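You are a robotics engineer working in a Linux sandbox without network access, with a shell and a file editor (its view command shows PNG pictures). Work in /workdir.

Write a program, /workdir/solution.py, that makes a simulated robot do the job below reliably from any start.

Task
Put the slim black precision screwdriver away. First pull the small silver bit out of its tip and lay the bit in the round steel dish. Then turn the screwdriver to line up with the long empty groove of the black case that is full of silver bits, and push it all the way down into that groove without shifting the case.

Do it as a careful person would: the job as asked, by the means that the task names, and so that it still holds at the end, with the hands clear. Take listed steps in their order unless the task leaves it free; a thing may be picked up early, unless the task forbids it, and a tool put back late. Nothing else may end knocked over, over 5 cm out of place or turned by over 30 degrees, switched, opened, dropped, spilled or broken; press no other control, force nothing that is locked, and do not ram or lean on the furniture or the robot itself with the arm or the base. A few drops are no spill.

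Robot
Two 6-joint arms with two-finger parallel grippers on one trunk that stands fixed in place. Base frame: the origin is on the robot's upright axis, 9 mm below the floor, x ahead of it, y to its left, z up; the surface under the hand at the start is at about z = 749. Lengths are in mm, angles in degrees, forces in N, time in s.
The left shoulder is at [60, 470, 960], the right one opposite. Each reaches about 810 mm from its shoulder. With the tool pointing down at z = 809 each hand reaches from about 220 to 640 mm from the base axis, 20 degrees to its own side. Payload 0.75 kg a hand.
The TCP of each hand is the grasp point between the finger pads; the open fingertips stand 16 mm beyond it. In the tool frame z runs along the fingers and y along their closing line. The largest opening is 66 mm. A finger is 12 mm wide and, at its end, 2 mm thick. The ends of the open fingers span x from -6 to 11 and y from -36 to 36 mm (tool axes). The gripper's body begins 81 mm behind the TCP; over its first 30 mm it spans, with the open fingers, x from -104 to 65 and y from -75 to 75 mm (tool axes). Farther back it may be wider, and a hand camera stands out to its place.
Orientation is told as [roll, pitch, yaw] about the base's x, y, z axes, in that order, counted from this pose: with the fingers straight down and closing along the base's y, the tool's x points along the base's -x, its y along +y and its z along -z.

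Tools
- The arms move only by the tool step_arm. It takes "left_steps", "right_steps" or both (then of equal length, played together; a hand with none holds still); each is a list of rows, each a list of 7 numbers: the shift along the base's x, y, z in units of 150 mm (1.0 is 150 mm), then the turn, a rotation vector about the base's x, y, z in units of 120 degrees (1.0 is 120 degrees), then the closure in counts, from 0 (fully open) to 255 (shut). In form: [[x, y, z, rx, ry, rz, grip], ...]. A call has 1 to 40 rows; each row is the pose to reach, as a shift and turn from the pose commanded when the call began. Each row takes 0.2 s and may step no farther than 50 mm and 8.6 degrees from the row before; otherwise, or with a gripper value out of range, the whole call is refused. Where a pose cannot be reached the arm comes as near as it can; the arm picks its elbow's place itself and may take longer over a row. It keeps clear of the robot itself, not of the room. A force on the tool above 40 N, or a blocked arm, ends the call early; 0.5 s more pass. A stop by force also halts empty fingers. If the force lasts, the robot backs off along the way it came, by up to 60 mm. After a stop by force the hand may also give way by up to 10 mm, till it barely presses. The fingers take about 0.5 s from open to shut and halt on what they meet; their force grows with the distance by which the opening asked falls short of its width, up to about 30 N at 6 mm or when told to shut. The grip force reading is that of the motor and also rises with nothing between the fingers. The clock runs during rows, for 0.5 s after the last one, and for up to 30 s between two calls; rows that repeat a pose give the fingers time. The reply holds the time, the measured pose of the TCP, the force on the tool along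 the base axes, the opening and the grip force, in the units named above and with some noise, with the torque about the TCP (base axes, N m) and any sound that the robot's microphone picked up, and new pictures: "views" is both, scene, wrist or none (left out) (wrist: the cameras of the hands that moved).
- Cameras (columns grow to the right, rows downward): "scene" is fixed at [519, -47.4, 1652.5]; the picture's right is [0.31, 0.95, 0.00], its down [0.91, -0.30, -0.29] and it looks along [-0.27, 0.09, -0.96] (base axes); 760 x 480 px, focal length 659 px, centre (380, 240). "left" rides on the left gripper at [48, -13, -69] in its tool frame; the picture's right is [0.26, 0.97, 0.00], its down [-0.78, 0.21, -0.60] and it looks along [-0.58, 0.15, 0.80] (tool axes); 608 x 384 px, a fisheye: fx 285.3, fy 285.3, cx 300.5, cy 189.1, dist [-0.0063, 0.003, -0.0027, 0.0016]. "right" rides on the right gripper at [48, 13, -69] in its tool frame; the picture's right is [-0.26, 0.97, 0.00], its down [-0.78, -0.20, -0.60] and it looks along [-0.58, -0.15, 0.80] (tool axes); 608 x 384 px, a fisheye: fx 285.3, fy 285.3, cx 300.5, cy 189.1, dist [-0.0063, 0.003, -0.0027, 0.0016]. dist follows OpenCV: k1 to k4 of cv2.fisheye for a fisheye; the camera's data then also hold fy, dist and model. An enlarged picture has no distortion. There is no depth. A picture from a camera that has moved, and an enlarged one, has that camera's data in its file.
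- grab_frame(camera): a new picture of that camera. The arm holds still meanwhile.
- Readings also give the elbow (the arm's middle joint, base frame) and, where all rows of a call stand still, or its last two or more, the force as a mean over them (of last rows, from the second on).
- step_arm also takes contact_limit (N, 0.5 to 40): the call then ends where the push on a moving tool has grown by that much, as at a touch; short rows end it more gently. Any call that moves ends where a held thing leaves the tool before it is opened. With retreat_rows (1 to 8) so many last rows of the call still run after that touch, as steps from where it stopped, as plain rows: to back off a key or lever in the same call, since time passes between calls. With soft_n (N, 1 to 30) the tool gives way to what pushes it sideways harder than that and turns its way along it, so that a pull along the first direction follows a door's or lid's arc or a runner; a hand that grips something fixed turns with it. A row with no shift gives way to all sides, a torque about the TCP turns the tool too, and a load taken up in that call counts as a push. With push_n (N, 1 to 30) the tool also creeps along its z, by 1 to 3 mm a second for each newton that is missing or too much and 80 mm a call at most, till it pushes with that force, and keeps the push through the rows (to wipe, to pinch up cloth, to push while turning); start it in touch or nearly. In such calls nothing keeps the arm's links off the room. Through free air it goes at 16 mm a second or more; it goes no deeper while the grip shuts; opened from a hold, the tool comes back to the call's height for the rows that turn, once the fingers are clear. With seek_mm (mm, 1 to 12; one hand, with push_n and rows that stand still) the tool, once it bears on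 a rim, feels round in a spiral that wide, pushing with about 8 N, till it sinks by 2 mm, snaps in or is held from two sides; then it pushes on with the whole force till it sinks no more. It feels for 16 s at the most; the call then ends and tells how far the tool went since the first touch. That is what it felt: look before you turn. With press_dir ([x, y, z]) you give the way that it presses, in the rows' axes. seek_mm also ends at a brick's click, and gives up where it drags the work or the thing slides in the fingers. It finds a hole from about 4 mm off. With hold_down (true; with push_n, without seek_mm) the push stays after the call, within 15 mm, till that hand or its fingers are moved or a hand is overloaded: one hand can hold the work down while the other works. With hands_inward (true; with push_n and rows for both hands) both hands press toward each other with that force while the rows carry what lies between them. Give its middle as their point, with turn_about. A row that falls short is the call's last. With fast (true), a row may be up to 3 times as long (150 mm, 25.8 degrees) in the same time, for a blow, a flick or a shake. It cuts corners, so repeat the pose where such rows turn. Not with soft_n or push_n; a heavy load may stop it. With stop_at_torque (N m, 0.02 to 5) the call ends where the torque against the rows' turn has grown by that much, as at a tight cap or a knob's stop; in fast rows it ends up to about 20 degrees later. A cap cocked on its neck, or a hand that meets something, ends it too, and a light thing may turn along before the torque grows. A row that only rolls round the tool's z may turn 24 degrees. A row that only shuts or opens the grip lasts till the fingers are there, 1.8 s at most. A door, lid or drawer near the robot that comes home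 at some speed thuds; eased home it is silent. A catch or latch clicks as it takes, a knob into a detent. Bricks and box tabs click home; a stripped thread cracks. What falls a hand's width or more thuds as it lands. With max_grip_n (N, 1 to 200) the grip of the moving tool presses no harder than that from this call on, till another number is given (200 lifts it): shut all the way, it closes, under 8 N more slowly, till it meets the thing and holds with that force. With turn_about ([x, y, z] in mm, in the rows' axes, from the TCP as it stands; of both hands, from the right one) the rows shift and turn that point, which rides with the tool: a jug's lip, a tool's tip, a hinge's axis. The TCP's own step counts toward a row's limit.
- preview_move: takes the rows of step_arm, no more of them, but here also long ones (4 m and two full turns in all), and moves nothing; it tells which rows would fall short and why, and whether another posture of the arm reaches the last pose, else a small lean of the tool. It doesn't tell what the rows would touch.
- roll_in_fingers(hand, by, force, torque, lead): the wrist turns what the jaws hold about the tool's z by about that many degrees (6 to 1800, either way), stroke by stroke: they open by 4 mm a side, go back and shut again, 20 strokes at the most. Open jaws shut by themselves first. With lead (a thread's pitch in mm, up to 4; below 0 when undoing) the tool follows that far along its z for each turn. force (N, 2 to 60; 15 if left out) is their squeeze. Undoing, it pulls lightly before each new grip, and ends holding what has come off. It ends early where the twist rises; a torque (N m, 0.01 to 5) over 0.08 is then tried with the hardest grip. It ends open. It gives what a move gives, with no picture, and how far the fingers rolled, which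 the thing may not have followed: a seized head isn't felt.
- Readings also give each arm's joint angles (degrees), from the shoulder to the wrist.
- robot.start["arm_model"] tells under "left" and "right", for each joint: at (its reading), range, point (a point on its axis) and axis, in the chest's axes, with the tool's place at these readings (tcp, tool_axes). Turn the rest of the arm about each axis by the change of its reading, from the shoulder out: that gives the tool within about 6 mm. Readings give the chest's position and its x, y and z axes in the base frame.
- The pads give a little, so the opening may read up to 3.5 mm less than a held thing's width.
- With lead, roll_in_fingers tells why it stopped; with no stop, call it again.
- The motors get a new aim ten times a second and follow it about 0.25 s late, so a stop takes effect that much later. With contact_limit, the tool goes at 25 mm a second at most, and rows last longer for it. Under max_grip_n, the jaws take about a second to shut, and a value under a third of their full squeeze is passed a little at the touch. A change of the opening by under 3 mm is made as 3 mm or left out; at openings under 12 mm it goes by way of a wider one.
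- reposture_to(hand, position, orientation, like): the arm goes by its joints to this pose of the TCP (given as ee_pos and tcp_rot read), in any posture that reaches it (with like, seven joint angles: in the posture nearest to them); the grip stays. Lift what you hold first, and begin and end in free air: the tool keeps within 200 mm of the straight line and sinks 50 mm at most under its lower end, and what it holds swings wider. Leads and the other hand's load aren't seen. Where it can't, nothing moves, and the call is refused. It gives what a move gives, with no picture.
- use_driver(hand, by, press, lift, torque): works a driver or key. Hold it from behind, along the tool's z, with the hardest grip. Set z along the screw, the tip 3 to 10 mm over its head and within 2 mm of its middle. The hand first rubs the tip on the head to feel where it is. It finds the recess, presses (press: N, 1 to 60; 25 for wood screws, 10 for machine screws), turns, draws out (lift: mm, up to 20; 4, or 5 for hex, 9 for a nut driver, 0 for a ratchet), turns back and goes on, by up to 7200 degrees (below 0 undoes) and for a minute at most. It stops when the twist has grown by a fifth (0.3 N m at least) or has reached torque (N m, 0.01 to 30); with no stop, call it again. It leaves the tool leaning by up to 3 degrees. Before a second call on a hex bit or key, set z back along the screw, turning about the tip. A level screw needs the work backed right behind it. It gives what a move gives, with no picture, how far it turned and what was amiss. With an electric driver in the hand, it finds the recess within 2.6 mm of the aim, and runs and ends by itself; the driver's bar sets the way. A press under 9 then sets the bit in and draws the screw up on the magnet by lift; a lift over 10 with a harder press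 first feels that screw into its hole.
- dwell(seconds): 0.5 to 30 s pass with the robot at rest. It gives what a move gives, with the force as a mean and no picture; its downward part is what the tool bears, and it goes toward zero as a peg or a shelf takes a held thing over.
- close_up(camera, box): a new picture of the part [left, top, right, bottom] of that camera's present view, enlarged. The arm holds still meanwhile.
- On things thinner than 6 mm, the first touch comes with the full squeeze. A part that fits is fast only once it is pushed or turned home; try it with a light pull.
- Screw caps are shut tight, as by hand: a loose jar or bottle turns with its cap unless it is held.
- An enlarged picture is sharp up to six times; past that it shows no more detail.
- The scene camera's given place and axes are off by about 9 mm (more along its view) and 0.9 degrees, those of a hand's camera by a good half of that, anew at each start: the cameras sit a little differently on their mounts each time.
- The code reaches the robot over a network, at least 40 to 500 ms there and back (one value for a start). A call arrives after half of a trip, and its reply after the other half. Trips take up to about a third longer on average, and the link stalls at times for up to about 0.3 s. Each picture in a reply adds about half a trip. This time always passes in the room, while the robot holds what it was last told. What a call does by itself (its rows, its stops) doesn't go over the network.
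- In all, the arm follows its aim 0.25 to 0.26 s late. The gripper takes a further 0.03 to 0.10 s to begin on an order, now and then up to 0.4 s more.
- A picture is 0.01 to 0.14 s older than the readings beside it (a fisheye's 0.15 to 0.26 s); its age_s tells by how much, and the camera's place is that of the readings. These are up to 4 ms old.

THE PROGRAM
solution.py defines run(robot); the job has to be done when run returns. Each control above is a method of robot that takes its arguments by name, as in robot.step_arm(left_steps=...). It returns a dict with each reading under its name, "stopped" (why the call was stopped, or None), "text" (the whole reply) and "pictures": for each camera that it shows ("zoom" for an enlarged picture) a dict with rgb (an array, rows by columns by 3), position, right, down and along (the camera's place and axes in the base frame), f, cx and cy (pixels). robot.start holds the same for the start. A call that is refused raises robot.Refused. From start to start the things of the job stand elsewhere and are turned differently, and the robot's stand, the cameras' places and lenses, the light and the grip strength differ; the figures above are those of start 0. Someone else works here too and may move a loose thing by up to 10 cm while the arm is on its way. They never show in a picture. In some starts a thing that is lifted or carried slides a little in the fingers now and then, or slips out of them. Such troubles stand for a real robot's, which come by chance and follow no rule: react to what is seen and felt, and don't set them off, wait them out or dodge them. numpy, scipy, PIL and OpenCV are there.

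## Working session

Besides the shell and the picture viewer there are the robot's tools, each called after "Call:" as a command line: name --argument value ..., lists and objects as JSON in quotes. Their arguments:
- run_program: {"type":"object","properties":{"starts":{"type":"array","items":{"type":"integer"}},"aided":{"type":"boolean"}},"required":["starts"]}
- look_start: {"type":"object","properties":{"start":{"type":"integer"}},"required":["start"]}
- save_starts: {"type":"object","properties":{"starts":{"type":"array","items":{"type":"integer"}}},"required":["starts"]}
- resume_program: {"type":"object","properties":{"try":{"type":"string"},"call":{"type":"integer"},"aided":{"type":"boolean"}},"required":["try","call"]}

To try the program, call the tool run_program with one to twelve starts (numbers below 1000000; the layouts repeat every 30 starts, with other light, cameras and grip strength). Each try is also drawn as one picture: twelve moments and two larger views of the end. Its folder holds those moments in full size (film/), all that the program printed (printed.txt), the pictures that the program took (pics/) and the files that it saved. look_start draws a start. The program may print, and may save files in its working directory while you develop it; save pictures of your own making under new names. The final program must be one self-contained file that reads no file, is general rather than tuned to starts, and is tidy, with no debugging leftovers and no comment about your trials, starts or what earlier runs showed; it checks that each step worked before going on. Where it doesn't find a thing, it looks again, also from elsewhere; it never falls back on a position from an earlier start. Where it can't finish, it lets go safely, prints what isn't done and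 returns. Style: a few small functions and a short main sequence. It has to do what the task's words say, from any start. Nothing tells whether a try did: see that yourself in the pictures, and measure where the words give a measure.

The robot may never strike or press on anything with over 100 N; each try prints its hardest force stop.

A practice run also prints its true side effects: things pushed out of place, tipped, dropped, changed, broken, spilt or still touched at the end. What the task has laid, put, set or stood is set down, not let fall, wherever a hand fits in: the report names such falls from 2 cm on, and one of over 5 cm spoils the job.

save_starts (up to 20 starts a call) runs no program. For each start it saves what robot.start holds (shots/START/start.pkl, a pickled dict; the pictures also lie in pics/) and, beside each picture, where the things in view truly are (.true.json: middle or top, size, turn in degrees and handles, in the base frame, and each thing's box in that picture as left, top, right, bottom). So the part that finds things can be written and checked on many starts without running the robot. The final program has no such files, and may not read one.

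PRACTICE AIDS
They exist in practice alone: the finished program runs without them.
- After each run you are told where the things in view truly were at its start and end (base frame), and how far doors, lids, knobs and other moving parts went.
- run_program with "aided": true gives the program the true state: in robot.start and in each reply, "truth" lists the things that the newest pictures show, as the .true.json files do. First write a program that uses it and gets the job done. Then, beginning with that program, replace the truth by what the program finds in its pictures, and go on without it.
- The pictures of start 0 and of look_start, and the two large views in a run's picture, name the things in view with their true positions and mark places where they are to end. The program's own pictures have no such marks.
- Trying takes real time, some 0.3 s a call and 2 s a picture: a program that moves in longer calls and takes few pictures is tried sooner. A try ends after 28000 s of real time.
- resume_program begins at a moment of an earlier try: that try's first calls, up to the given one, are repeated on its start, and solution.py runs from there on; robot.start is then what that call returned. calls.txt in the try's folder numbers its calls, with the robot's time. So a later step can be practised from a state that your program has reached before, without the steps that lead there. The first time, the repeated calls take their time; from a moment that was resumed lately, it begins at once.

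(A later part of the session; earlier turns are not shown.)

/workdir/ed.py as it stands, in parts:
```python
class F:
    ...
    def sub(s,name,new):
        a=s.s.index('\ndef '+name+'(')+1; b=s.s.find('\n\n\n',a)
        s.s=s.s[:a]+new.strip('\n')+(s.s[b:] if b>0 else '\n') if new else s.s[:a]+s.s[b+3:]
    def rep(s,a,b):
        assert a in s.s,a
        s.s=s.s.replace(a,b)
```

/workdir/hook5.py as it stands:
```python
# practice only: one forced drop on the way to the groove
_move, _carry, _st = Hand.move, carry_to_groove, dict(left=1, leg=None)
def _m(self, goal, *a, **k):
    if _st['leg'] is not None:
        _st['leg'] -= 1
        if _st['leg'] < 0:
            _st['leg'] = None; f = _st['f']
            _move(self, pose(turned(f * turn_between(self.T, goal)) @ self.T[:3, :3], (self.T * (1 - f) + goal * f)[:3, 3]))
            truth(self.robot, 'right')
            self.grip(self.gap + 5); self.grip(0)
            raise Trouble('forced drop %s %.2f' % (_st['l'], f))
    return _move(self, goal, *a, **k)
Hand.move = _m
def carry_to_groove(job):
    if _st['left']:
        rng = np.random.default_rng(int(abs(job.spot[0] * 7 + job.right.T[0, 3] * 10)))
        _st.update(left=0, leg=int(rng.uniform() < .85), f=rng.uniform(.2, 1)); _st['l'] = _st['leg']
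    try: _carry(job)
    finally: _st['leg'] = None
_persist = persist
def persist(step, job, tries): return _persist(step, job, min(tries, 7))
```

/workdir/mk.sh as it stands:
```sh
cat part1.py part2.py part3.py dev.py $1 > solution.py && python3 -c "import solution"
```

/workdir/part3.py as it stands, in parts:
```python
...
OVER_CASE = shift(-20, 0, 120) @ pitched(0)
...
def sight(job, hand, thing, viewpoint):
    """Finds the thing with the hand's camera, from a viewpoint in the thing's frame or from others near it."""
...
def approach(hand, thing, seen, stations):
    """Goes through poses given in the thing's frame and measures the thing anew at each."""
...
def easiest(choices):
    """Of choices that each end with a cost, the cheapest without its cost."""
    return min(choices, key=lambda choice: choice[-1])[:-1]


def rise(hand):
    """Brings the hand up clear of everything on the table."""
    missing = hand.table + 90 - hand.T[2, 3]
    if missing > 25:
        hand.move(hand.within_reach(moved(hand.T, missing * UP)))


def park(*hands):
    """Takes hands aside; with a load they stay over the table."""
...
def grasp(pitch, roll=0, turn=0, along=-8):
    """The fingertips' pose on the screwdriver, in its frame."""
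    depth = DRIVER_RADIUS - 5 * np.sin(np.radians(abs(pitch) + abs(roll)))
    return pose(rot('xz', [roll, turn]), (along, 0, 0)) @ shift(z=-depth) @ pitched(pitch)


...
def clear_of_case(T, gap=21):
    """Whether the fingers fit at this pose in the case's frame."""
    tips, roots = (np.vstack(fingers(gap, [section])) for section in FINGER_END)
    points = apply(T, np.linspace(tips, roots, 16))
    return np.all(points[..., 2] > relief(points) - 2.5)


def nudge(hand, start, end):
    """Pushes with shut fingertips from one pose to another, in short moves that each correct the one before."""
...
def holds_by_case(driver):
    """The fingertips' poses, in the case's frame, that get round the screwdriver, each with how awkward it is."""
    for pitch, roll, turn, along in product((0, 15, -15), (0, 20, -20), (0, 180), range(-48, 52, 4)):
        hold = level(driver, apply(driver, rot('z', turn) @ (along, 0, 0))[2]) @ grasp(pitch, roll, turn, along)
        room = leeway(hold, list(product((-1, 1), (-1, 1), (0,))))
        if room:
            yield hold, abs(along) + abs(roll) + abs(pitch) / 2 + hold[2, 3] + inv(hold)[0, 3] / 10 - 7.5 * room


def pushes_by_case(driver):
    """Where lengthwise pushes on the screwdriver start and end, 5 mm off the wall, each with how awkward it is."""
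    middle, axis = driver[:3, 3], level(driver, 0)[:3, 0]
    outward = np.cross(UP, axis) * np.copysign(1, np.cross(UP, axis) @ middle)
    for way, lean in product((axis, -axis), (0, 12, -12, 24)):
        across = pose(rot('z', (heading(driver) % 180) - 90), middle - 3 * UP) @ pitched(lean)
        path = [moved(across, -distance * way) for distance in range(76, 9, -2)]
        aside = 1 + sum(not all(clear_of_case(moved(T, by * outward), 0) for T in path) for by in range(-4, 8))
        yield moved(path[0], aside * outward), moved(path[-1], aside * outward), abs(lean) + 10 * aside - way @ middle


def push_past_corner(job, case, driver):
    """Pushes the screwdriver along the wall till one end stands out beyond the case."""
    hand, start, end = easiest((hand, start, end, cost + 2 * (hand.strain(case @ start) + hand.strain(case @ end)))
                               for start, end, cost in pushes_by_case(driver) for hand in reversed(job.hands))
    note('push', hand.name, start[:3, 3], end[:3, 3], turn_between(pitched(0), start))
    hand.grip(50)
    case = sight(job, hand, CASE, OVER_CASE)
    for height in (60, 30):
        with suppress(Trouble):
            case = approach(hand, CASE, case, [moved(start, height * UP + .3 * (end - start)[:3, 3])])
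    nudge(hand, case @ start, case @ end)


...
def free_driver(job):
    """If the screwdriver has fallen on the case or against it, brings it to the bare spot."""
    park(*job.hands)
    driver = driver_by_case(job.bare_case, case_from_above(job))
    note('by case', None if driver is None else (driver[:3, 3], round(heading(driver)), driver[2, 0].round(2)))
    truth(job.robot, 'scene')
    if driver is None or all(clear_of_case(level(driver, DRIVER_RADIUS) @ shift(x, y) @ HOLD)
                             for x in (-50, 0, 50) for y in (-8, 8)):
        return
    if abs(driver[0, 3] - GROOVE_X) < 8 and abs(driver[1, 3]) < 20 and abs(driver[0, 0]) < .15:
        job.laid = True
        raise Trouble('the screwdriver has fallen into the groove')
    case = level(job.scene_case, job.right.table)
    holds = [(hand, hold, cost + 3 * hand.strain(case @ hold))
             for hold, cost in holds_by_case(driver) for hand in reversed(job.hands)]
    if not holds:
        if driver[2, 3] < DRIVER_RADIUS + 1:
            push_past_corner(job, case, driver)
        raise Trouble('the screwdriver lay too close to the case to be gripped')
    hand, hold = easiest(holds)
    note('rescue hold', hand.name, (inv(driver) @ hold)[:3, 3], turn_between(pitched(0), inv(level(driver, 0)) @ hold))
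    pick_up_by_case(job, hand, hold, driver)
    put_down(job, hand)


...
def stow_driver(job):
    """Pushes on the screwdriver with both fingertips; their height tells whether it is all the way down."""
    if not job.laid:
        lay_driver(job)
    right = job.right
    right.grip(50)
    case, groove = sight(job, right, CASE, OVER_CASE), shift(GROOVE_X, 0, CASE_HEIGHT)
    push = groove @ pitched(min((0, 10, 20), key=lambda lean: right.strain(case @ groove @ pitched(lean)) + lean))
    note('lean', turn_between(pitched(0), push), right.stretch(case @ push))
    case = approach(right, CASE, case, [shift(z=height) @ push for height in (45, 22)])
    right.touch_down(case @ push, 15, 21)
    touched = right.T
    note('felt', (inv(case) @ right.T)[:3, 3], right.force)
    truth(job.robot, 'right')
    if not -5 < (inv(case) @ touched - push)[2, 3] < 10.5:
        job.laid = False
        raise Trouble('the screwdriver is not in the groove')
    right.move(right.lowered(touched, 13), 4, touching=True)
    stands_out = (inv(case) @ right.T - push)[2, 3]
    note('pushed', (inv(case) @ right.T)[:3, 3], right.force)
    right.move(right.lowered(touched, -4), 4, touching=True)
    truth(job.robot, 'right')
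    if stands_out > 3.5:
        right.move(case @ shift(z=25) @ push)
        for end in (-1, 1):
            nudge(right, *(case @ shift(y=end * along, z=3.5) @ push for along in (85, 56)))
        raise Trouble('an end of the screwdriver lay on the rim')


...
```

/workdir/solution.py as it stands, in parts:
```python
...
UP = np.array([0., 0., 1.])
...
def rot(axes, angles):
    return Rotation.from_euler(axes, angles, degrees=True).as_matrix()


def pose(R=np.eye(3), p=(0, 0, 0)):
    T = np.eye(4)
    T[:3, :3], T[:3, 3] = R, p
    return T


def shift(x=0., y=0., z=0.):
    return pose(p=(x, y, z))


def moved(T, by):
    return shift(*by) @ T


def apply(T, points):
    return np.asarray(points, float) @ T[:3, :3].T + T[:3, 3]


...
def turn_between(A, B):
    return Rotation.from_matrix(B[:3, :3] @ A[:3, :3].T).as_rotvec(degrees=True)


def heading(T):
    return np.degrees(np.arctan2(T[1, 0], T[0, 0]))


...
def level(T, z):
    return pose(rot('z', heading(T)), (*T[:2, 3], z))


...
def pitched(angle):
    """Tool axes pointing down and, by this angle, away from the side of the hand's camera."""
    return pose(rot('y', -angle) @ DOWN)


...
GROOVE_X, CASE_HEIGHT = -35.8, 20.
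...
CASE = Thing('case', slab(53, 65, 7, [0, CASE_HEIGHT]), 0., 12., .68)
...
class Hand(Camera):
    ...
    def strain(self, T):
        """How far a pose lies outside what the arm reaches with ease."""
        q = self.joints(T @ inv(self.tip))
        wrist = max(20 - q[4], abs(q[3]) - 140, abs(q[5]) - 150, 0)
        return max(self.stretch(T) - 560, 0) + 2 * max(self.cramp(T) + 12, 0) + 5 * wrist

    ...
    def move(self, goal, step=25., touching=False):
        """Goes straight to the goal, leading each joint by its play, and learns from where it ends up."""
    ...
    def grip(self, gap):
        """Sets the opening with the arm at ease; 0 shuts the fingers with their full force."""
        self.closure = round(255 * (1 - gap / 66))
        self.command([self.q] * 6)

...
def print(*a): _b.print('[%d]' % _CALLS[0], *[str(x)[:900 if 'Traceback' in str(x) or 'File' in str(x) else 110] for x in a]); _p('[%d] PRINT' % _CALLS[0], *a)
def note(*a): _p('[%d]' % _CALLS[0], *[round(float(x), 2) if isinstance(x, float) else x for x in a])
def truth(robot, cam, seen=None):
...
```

```bash
cd /workdir && cat ed.py && python3 - <<'P'
from ed import F
with F('part3.py') as f:
    f.rep("hold = level(driver, apply(driver, rot('z', turn) @ (along, 0, 0))[2]) @ grasp(pitch, roll, turn, along)",
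          "hold = level(driver, apply(driver, (along, 0, 0))[2]) @ grasp(pitch, roll, turn, along)")
    f.sub('pushes_by_case', '''def pushes_past_corner(driver):
    """Pushes, 5 mm off the wall, that slide the screwdriver along the case till one end stands out beyond it."""
    middle, axis = driver[:3, 3], level(driver, 0)[:3, 0]
    outward = np.cross(UP, axis) * np.copysign(1, np.cross(UP, axis) @ middle)
    for way, lean in product((axis, -axis), (0, 12, -12, 24)):
        across = pose(rot('z', (heading(driver) % 180) - 90), middle - 3 * UP) @ pitched(lean)
        path = [moved(across, -distance * way) for distance in range(76, 9, -2)]
        aside = 1 + sum(not all(clear_of_case(moved(T, by * outward), 0) for T in path) for by in range(-4, 8))
        yield moved(path[0], aside * outward), moved(path[-1], aside * outward), abs(lean) + 10 * aside - way @ middle


def pushes_into_groove(offset):
    """Pushes that slide the screwdriver home when it lies so far along the groove, with an end on the rim."""
    side = np.sign(offset)
    for lean, roll in product((0, 10, 20), (0, 20)):
        at_mouth = pose(rot('x', -side * roll), (GROOVE_X, 0, CASE_HEIGHT + 3.5)) @ pitched(lean)
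        yield shift(y=offset + 70 * side) @ at_mouth, shift(y=56 * side) @ at_mouth, 2 * lean + roll / 4
''')
    f.sub('push_past_corner', '''def push_by_case(job, pushes):
    """Makes the easiest of some pushes; each has a start and an end in the case's frame, and a cost."""
    case = level(job.scene_case, job.right.table)
    hand, start, end = easiest((hand, start, end, cost + 2 * (hand.strain(case @ start) + hand.strain(case @ end)))
                               for start, end, cost in pushes for hand in reversed(job.hands))
    note('push', hand.name, start[:3, 3], end[:3, 3], turn_between(pitched(0), start))
    park(hand.other)
    rise(hand)
    hand.grip(50)
    case = sight(job, hand, CASE, OVER_CASE)
    for height in (60, 30):
        with suppress(Trouble):
            case = approach(hand, CASE, case, [moved(start, height * UP + .3 * (end - start)[:3, 3])])
    nudge(hand, case @ start, case @ end)
    truth(job.robot, hand.name if hand is job.right else 'scene')
    park(hand)
''')
    f.rep("""    if abs(driver[0, 3] - GROOVE_X) < 8 and abs(driver[1, 3]) < 20 and abs(driver[0, 0]) < .15:
        job.laid = True
""", """    if abs(driver[0, 3] - GROOVE_X) < 8 and abs(driver[1, 3]) < 62 and abs(driver[0, 0]) < .15:
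        if abs(driver[1, 3]) > 10:
            push_by_case(job, pushes_into_groove(driver[1, 3]))
        job.laid = True
""")
    f.rep("push_past_corner(job, case, driver)", "push_by_case(job, pushes_past_corner(driver))")
    f.rep("""        right.move(case @ shift(z=25) @ push)
        for end in (-1, 1):
            nudge(right, *(case @ shift(y=end * along, z=3.5) @ push for along in (85, 56)))
""", """        for offset in (15, -15):
            push_by_case(job, pushes_into_groove(offset))
""")
P
sh mk.sh hook5.py; python3 - <<'P'
import solution as s, numpy as np
for a,b,c in s.pushes_into_groove(30): print(a[:3,3], b[:3,3], a[:3,2].round(2), c)
P
```

```text
class F:
    def __init__(s,n): s.n=n; s.s=open(n).read()
    def __enter__(s): return s
    def __exit__(s,*a):
        if a[0] is None: open(s.n,'w').write(s.s)
    def sub(s,name,new):
        a=s.s.index('\ndef '+name+'(')+1; b=s.s.find('\n\n\n',a)
        s.s=s.s[:a]+new.strip('\n')+(s.s[b:] if b>0 else '\n') if new else s.s[:a]+s.s[b+3:]
    def rep(s,a,b):
        assert a in s.s,a
        s.s=s.s.replace(a,b)
[-35.8 100.   23.5] [-35.8  56.   23.5] [ 0.  0. -1.] 0.0
[-35.8 100.   23.5] [-35.8  56.   23.5] [ 0.  -0.3 -0.9] 5.0
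[-35.8 100.   23.5] [-35.8  56.   23.5] [ 0.2  0.  -1. ] 20.0
[-35.8 100.   23.5] [-35.8  56.   23.5] [ 0.2 -0.3 -0.9] 25.0
[-35.8 100.   23.5] [-35.8  56.   23.5] [ 0.3  0.  -0.9] 40.0
[-35.8 100.   23.5] [-35.8  56.   23.5] [ 0.3 -0.3 -0.9] 45.0
```

Call:
run_program --starts '[83,84,86,77,78,79,88]' --aided true

```text
start 83: the program ran to its end; ended at 656 s after 440 calls; force stops 0; side effects: none; picture: runs/054_start83/film.png
truly, at the start (base frame, mm): precision screwdriver middle [460.0, 119.0, 741.0], turned 10.0 degrees; steel parts dish middle [461.0, 325.0, 749.0], turned 162.0 degrees; bit case groove top [379.0, -34.0, 742.0], turned 170.0 degrees; nut socket bit middle [405.0, -91.0, 756.0], turned 170.0 degrees; nut socket bit middle [391.0, -88.0, 756.0], turned 170.0 degrees; nut socket bit middle [419.0, -94.0, 756.0], turned 170.0 degrees; nut socket bit middle [434.0, -96.0, 756.0], turned 170.0 degrees; thick hex bit middle [407.0, -80.0, 756.0], turned 170.0 degrees; nut socket bit middle [448.0, -99.0, 756.0], turned 170.0 degrees; thick hex bit middle [393.0, -78.0, 756.0], turned 170.0 degrees; thick hex bit middle [421.0, -83.0, 756.0], turned 170.0 degrees; thick hex bit middle [435.0, -85.0, 756.0], turned 170.0 degrees; thin hex bit middle [409.0, -69.0, 756.0], turned 170.0 degrees; thin hex bit middle [395.0, -67.0, 756.0], turned 170.0 degrees; thin hex bit middle [423.0, -72.0, 756.0], turned 170.0 degrees; thick hex bit middle [450.0, -88.0, 756.0], turned 170.0 degrees
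truly, at the end (base frame, mm): precision screwdriver middle [380.0, -28.0, 748.0], turned -11.0 degrees; steel parts dish middle [462.0, 325.0, 749.0], turned 162.0 degrees; bit case groove top [379.0, -34.0, 742.0], turned 170.0 degrees; cross-head bit middle [462.0, 322.0, 750.0], turned 6.0 degrees; motor driver board middle [531.0, 486.0, 740.0], turned 5.0 degrees; soldering iron stand middle [568.0, 580.0, 758.0], turned 5.0 degrees; brass tip cleaner middle [494.0, 744.0, 748.0], turned -175.0 degrees; solder reel middle [528.0, 683.0, 746.0], turned 25.0 degrees; soldering iron middle [600.0, 583.0, 770.0], turned 8.0 degrees
truly, parts that move: charger start button slides from 0 (shut) to 2 (open) mm: -0 at the start, -0 to -0 on the way, -0 at the end; checker test button slides from 0 (shut) to 2 (open) mm: -0 at the start, -0 to -0 on the way, -0 at the end
[71] pull_bit: the left arm was stopped: stopped in row 4 (left hand): the held thing left the tool; the commanded 
[108] pull_bit: the left arm was stopped: stopped in row 4 (left hand): the held thing left the tool; the commanded 
[179] pull_bit: the right arm was stopped: stopped in row 4 (right hand): the held thing left the tool; the commande
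[211] pull_bit: the right arm was stopped: stopped in row 4 (right hand): the held thing left the tool; the commande
[288] pull_bit: the right arm was stopped: stopped in row 4 (right hand): the held thing left the tool; the commande
[371] stow_driver: forced drop 1 0.76
[406] stow_driver: the screwdriver has fallen into the groove

start 84: the program ran to its end; ended at 303 s after 218 calls; force stops 0; side effects: none; picture: runs/054_start84/film.png
truly, at the start (base frame, mm): precision screwdriver middle [442.0, 73.0, 750.0], turned 6.0 degrees; steel parts dish middle [296.0, 285.0, 759.0], turned 133.0 degrees; bit case groove top [349.0, -74.0, 751.0], turned 166.0 degrees; nut socket bit middle [357.0, -129.0, 765.0], turned 166.0 degrees; nut socket bit middle [371.0, -133.0, 765.0], turned 166.0 degrees; checker test button middle [578.0, 184.0, 772.0], slid to -0.0 (shut 0.0, open 2.0); thick hex bit middle [360.0, -118.0, 765.0], turned 166.0 degrees; thin hex bit middle [362.0, -108.0, 765.0], turned 166.0 degrees; nut socket bit middle [370.0, -76.0, 765.0], turned 166.0 degrees; nut socket bit middle [385.0, -136.0, 765.0], turned 166.0 degrees; thick hex bit middle [374.0, -122.0, 765.0], turned 166.0 degrees; flat-tip bit middle [365.0, -97.0, 765.0], turned 166.0 degrees; thin hex bit middle [376.0, -111.0, 765.0], turned 166.0 degrees; pointed bit middle [368.0, -87.0, 765.0], turned 166.0 degrees; nut socket bit middle [385.0, -80.0, 765.0], turned 166.0 degrees; flat-tip bit middle [379.0, -101.0, 765.0], turned 166.0 degrees
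truly, at the end (base frame, mm): precision screwdriver middle [351.0, -73.0, 757.0], turned 75.0 degrees; steel parts dish middle [295.0, 285.0, 759.0], turned 133.0 degrees; bit case groove top [350.0, -74.0, 751.0], turned 165.0 degrees; cross-head bit middle [296.0, 284.0, 760.0], turned -8.0 degrees; motor driver board middle [540.0, 434.0, 750.0], turned 1.0 degrees; soldering iron stand middle [584.0, 524.0, 768.0], turned 1.0 degrees; soldering iron middle [616.0, 524.0, 779.0], turned 4.0 degrees; pliers middle [616.0, -518.0, 752.0], turned 101.0 degrees; nut socket bit middle [357.0, -129.0, 765.0], turned 166.0 degrees; nut socket bit middle [371.0, -132.0, 765.0], turned 166.0 degrees; nut socket bit middle [385.0, -136.0, 765.0], turned 166.0 degrees; nut socket bit middle [399.0, -140.0, 765.0], turned 166.0 degrees; nut socket bit middle [413.0, -143.0, 765.0], turned 166.0 degrees
truly, parts that move: checker test button slides from 0 (shut) to 2 (open) mm: -0 at the start, -0 to -0 on the way, -0 at the end; charger start button slides from 0 (shut) to 2 (open) mm: -0 at the start, -0 to -0 on the way, -0 at the end
[145] stow_driver: forced drop 0 0.28

start 86: the program ran to its end; ended at 431 s after 287 calls; force stops 0; side effects: none; picture: runs/054_start86/film.png
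truly, at the start (base frame, mm): precision screwdriver middle [478.0, 96.0, 749.0], turned 11.0 degrees; steel parts dish middle [393.0, 336.0, 757.0], turned 156.0 degrees; bit case groove top [400.0, -59.0, 750.0], turned 171.0 degrees; nut socket bit middle [413.0, -113.0, 764.0], turned 171.0 degrees; thick hex bit middle [414.0, -102.0, 764.0], turned 171.0 degrees; nut socket bit middle [427.0, -115.0, 764.0], turned 171.0 degrees; thin hex bit middle [416.0, -91.0, 764.0], turned 171.0 degrees; thick hex bit middle [429.0, -105.0, 764.0], turned 171.0 degrees; flat-tip bit middle [418.0, -81.0, 764.0], turned 171.0 degrees; nut socket bit middle [441.0, -118.0, 764.0], turned 171.0 degrees; thin hex bit middle [430.0, -94.0, 764.0], turned 171.0 degrees; pointed bit middle [420.0, -70.0, 764.0], turned 171.0 degrees; nut socket bit middle [421.0, -59.0, 764.0], turned 171.0 degrees; flat-tip bit middle [432.0, -83.0, 764.0], turned 171.0 degrees; thick hex bit middle [443.0, -107.0, 764.0], turned 171.0 degrees; pointed bit middle [434.0, -72.0, 764.0], turned 171.0 degrees
truly, at the end (base frame, mm): precision screwdriver middle [402.0, -52.0, 756.0], turned 81.0 degrees; steel parts dish middle [393.0, 336.0, 757.0], turned 156.0 degrees; bit case groove top [400.0, -58.0, 750.0], turned 171.0 degrees; cross-head bit middle [394.0, 334.0, 758.0], turned -170.0 degrees; motor driver board middle [542.0, 464.0, 749.0], turned 6.0 degrees; soldering iron stand middle [578.0, 559.0, 766.0], turned 6.0 degrees; solder reel middle [536.0, 660.0, 755.0], turned 26.0 degrees; soldering iron middle [609.0, 562.0, 778.0], turned 10.0 degrees
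truly, parts that move: checker test button slides from 0 (shut) to 2 (open) mm: -0 at the start, -0 to -0 on the way, -0 at the end; charger start button slides from 0 (shut) to 2 (open) mm: -0 at the start, -0 to -0 on the way, -0 at the end
[98] pull_bit: the right arm was stopped: stopped in row 4 (right hand): the held thing left the tool; the commande
[134] pull_bit: the right arm was stopped: stopped in row 4 (right hand): the held thing left the tool; the commande
[213] stow_driver: forced drop 1 0.55
[258] stow_driver: the screwdriver has fallen into the groove

start 77: the program ran to its end; ended at 314 s after 221 calls; force stops 0; side effects: none; picture: runs/054_start77/film.png
truly, at the start (base frame, mm): precision screwdriver middle [486.0, 99.0, 754.0], turned 8.0 degrees; steel parts dish middle [425.0, 291.0, 762.0], turned 20.0 degrees; bit case groove top [401.0, -52.0, 755.0], turned 168.0 degrees; nut socket bit middle [411.0, -107.0, 769.0], turned 169.0 degrees; thick hex bit middle [414.0, -96.0, 769.0], turned 168.0 degrees; nut socket bit middle [426.0, -110.0, 769.0], turned 168.0 degrees; thin hex bit middle [416.0, -85.0, 769.0], turned 168.0 degrees; flat-tip bit middle [418.0, -75.0, 769.0], turned 168.0 degrees; thick hex bit middle [428.0, -99.0, 769.0], turned 168.0 degrees; pointed bit middle [420.0, -64.0, 769.0], turned 168.0 degrees; nut socket bit middle [422.0, -53.0, 769.0], turned 169.0 degrees; nut socket bit middle [440.0, -112.0, 769.0], turned 168.0 degrees; thin hex bit middle [430.0, -88.0, 769.0], turned 168.0 degrees; flat-tip bit middle [432.0, -77.0, 769.0], turned 168.0 degrees; thick hex bit middle [442.0, -102.0, 769.0], turned 168.0 degrees; pointed bit middle [434.0, -67.0, 769.0], turned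 168.0 degrees
truly, at the end (base frame, mm): precision screwdriver middle [401.0, -47.0, 761.0], turned 168.0 degrees; steel parts dish middle [425.0, 291.0, 762.0], turned 20.0 degrees; bit case groove top [401.0, -52.0, 755.0], turned 168.0 degrees; cross-head bit middle [427.0, 287.0, 763.0], turned -1.0 degrees; motor driver board middle [566.0, 465.0, 753.0], turned 3.0 degrees; solder reel middle [568.0, 661.0, 759.0], turned 23.0 degrees; soldering iron stand middle [606.0, 557.0, 771.0], turned 3.0 degrees
truly, parts that move: checker test button slides from 0 (shut) to 2 (open) mm: -0 at the start, -0 to -0 on the way, -0 at the end; charger start button slides from 0 (shut) to 2 (open) mm: -0 at the start, -0 to -0 on the way, -0 at the end; kitchen scale tare button slides from 0 (shut) to 2 (open) mm: -0 at the start, -0 to -0 on the way, -0 at the end
[147] stow_driver: forced drop 1 0.52
[184] stow_driver: the screwdriver has fallen into the groove

start 78: the program ran to its end; ended at 306 s after 218 calls; force stops 0; side effects: none; picture: runs/054_start78/film.png
truly, at the start (base frame, mm): precision screwdriver middle [503.0, 147.0, 737.0], turned 12.0 degrees; steel parts dish middle [494.0, 367.0, 746.0], turned 43.0 degrees; bit case groove top [426.0, -8.0, 738.0], turned 171.0 degrees; nut socket bit middle [439.0, -63.0, 752.0], turned 171.0 degrees; thick hex bit middle [441.0, -52.0, 752.0], turned 171.0 degrees; nut socket bit middle [454.0, -65.0, 752.0], turned 171.0 degrees; thin hex bit middle [443.0, -41.0, 752.0], turned 171.0 degrees; flat-tip bit middle [444.0, -30.0, 752.0], turned 171.0 degrees; thick hex bit middle [455.0, -54.0, 752.0], turned 171.0 degrees; pointed bit middle [446.0, -20.0, 752.0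], turned 171.0 degrees; thin hex bit middle [457.0, -43.0, 752.0], turned 171.0 degrees; nut socket bit middle [447.0, -9.0, 752.0], turned 171.0 degrees; nut socket bit middle [468.0, -67.0, 752.0], turned 171.0 degrees; flat-tip bit middle [458.0, -33.0, 752.0], turned 171.0 degrees; thick hex bit middle [470.0, -56.0, 752.0], turned 171.0 degrees; pointed bit middle [460.0, -22.0, 752.0], turned 171.0 degrees
truly, at the end (base frame, mm): precision screwdriver middle [427.0, -3.0, 745.0], turned 171.0 degrees; steel parts dish middle [493.0, 367.0, 746.0], turned 44.0 degrees; bit case groove top [426.0, -8.0, 738.0], turned 171.0 degrees; cross-head bit middle [496.0, 366.0, 747.0], turned 17.0 degrees; motor driver board middle [564.0, 516.0, 736.0], turned 6.0 degrees; soldering iron stand middle [599.0, 610.0, 754.0], turned 6.0 degrees; solder reel middle [556.0, 712.0, 742.0], turned 26.0 degrees
truly, parts that move: checker test button slides from 0 (shut) to 2 (open) mm: -0 at the start, -0 to -0 on the way, -0 at the end; charger start button slides from 0 (shut) to 2 (open) mm: -0 at the start, -0 to -0 on the way, -0 at the end; kitchen scale tare button slides from 0 (shut) to 2 (open) mm: -0 at the start, -0 to -0 on the way, -0 at the end
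[157] stow_driver: forced drop 1 0.49
[192] stow_driver: the screwdriver has fallen into the groove

start 79: the program ran to its end; ended at 338 s after 221 calls; force stops 0; side effects: none; picture: runs/054_start79/film.png
truly, at the start (base frame, mm): precision screwdriver middle [457.0, 135.0, 741.0], turned 12.0 degrees; steel parts dish middle [269.0, 215.0, 749.0], turned -89.0 degrees; bit case groove top [381.0, -21.0, 741.0], turned 171.0 degrees; nut socket bit middle [394.0, -75.0, 756.0], turned 172.0 degrees; thick hex bit middle [395.0, -64.0, 756.0], turned 172.0 degrees; thin hex bit middle [397.0, -54.0, 756.0], turned 172.0 degrees; flat-tip bit middle [398.0, -43.0, 756.0], turned 172.0 degrees; nut socket bit middle [408.0, -77.0, 755.0], turned 172.0 degrees; pointed bit middle [400.0, -32.0, 756.0], turned 172.0 degrees; nut socket bit middle [402.0, -21.0, 755.0], turned 172.0 degrees; thick hex bit middle [410.0, -67.0, 756.0], turned 172.0 degrees; thin hex bit middle [411.0, -56.0, 756.0], turned 172.0 degrees; flat-tip bit middle [413.0, -45.0, 756.0], turned 172.0 degrees; thick hex bit middle [403.0, -11.0, 756.0], turned 172.0 degrees; pointed bit middle [414.0, -34.0, 756.0], turned 172.0 degrees; nut socket bit middle [416.0, -23.0, 755.0], turned 172.0 degrees
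truly, at the end (base frame, mm): precision screwdriver middle [381.0, -15.0, 748.0], turned 83.0 degrees; steel parts dish middle [269.0, 215.0, 749.0], turned -89.0 degrees; bit case groove top [381.0, -21.0, 741.0], turned 171.0 degrees; motor driver board middle [517.0, 504.0, 740.0], turned 6.0 degrees; cross-head bit middle [267.0, 211.0, 750.0], turned -21.0 degrees; soldering iron stand middle [552.0, 598.0, 758.0], turned 6.0 degrees; soldering iron middle [583.0, 602.0, 769.0], turned 10.0 degrees
truly, parts that move: checker test button slides from 0 (shut) to 2 (open) mm: -0 at the start, -0 to -0 on the way, -0 at the end; charger start button slides from 0 (shut) to 2 (open) mm: -0 at the start, -0 to -0 on the way, -0 at the end
[147] stow_driver: forced drop 1 0.32
[188] stow_driver: the screwdriver has fallen into the groove

start 88: the program ran to its end; ended at 318 s after 228 calls; force stops 0; side effects: none; picture: runs/054_start88/film.png
truly, at the start (base frame, mm): precision screwdriver middle [526.0, 90.0, 740.0], turned 6.0 degrees; steel parts dish middle [382.0, 365.0, 748.0], turned -175.0 degrees; bit case groove top [436.0, -58.0, 741.0], turned 166.0 degrees; nut socket bit middle [443.0, -113.0, 755.0], turned 166.0 degrees; nut socket bit middle [458.0, -117.0, 755.0], turned 166.0 degrees; nut socket bit middle [472.0, -120.0, 755.0], turned 166.0 degrees; nut socket bit middle [471.0, -64.0, 755.0], turned 166.0 degrees; nut socket bit middle [486.0, -124.0, 755.0], turned 166.0 degrees; bit case middle [470.0, -66.0, 743.0], turned 166.0 degrees; nut socket bit middle [500.0, -127.0, 755.0], turned 166.0 degrees; kitchen scale tare button middle [637.0, -188.0, 753.0], slid to -0.0 (shut 0.0, open 2.0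); checker test button middle [661.0, 202.0, 761.0], slid to -0.0 (shut 0.0, open 2.0); spare chassis middle [667.0, 57.0, 742.0], turned 1.0 degrees
truly, at the end (base frame, mm): precision screwdriver middle [439.0, -52.0, 747.0], turned 75.0 degrees; steel parts dish middle [381.0, 365.0, 748.0], turned -175.0 degrees; bit case groove top [436.0, -58.0, 741.0], turned 166.0 degrees; cross-head bit middle [382.0, 360.0, 749.0], turned 8.0 degrees; motor driver board middle [621.0, 452.0, 739.0], turned 1.0 degrees
truly, parts that move: kitchen scale tare button slides from 0 (shut) to 2 (open) mm: -0 at the start, -0 to -0 on the way, -0 at the end; checker test button slides from 0 (shut) to 2 (open) mm: -0 at the start, -0 to -0 on the way, -0 at the end; charger start button slides from 0 (shut) to 2 (open) mm: -0 at the start, -0 to -0 on the way, -0 at the end
[153] stow_driver: forced drop 1 0.48
[198] stow_driver: the screwdriver has fallen into the groove
```

```bash
cd /workdir && for s in 83 84 86 77 78 79 88; do echo "== $s"; grep -E 'TRUE.*groove|resurvey|felt|push ' runs/054_start$s/notes.txt | sed 's/  */ /g' | tail -7|cut -c1-110; done; sh mk.sh; cp part3.py part3_v5.py
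```

```text
== 83
[369] TRUE [15.1 0.6 51. ] 90 groove [379. -34. 170.]
[377] TRUE [16.5 -1.2 19. ] 85 groove [379. -34. 170.]
[377] push left [-35.8 84.7 23.5] [-35.8 56. 23.5] [-20. 0. 0.]
[404] TRUE [ 6.3 -0.9 13. ] 91 groove [379. -34. 170.]
[434] felt [-36.7 -1. 19.5] [10.3 13.3 12.8]
[435] TRUE [ 7.1 0.2 13. ] 90 groove [379. -34. 170.]
[438] TRUE [ 6.1 0.1 13. ] 91 groove [379. -34. 170.]
== 84
[179] TRUE [-9.9 -1.4 46. ] 90 groove [349. -74. 166.] seen-true [-1.2 0.4 1. ]
[184] TRUE [ 1.2 -0.7 37. ] 90 groove [349. -74. 166.] seen-true [-1.6 0.3 0.5]
[189] TRUE [ 1.5 -1.7 29. ] 90 groove [349. -74. 166.] seen-true [-1.1 1.4 -0.4]
[191] TRUE [ 2.4 -1.5 14. ] 91 groove [349. -74. 166.]
[212] felt [-35.6 0. 20.3] [ 5.6 9.6 12. ]
[213] TRUE [ 2.2 -0.5 13. ] 91 groove [350. -74. 166.]
[216] TRUE [ 1.2 -0.7 13. ] 91 groove [350. -74. 165.]
== 86
[211] TRUE [46.7 -0.7 53. ] 89 groove [400. -59. 171.]
[219] TRUE [42.6 -0.3 22. ] 81 groove [400. -59. 171.]
[219] push left [-35.8 111.9 23.5] [-35.8 56. 23.5] [-20. 0. 0.]
[256] TRUE [ 6.1 -0. 14. ] 91 groove [400. -59. 171.]
[281] felt [-34.9 1.3 20.6] [12.9 14.4 13.5]
[282] TRUE [ 6.1 -0. 13. ] 91 groove [400. -59. 171.]
[285] TRUE [ 6.2 -1. 13. ] 91 groove [400. -58. 171.]
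== 77
[145] TRUE [26.6 4.6 45. ] 91 groove [401. -52. 168.]
[153] TRUE [26.5 0.5 19. ] 84 groove [401. -52. 168.]
[153] push left [-35.8 95.7 23.5] [-35.8 56. 23.5] [-20. 0. 0.]
[182] TRUE [ 5.9 1.2 13. ] 91 groove [401. -52. 168.]
[215] felt [-35.8 -1.3 19.9] [10.9 14.2 12.1]
[216] TRUE [ 5.9 1.2 13. ] 91 groove [401. -52. 168.]
[219] TRUE [ 4.9 1. 13. ] 91 groove [401. -52. 168.]
== 78
[155] TRUE [25.3 -0. 45. ] 90 groove [426. -8. 171.]
[163] TRUE [22.4 -0.5 19. ] 85 groove [426. -8. 171.]
[163] push left [-35.8 91.8 23.5] [-35.8 56. 23.5] [-20. 0. 0.]
[190] TRUE [ 5.1 -0.2 14. ] 91 groove [426. -8. 171.]
[212] felt [-35.4 0.4 21.4] [ 9.7 19.3 7.6]
[213] TRUE [ 5.1 -0.2 13. ] 91 groove [426. -8. 171.]
[216] TRUE [ 5.1 -0.2 14. ] 91 groove [426. -8. 171.]
== 79
[145] TRUE [64.8 0.1 45. ] 91 groove [381. -21. 171.]
[153] TRUE [54.4 1.5 24. ] 79 groove [381. -21. 171.]
[153] push left [-35.8 122.9 23.5] [-35.8 56. 23.5] [0. 0. 0.]
[186] TRUE [ 5.9 0.9 14. ] 91 groove [381. -21. 171.]
[215] felt [-36.4 -0.8 20. ] [10.9 14.9 10. ]
[216] TRUE [ 5.9 0.9 14. ] 91 groove [381. -21. 171.]
[219] TRUE [ 5.9 0.9 14. ] 91 groove [381. -21. 171.]
== 88
[151] TRUE [43.9 5.8 47. ] 89 groove [436. -58. 166.]
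[159] TRUE [44.4 -0.3 22. ] 81 groove [436. -58. 166.]
[159] push left [-35.8 113.6 23.5] [-35.8 56. 23.5] [-19.9 -9.9 1.7]
[196] TRUE [ 6.3 -0.5 13. ] 91 groove [436. -58. 166.]
[222] felt [-35.3 0.5 20.4] [14.4 15.9 10.8]
[223] TRUE [ 6.5 -1.5 13. ] 91 groove [436. -58. 166.]
[226] TRUE [ 6.5 -1.5 13. ] 91 groove [436. -58. 166.]
```

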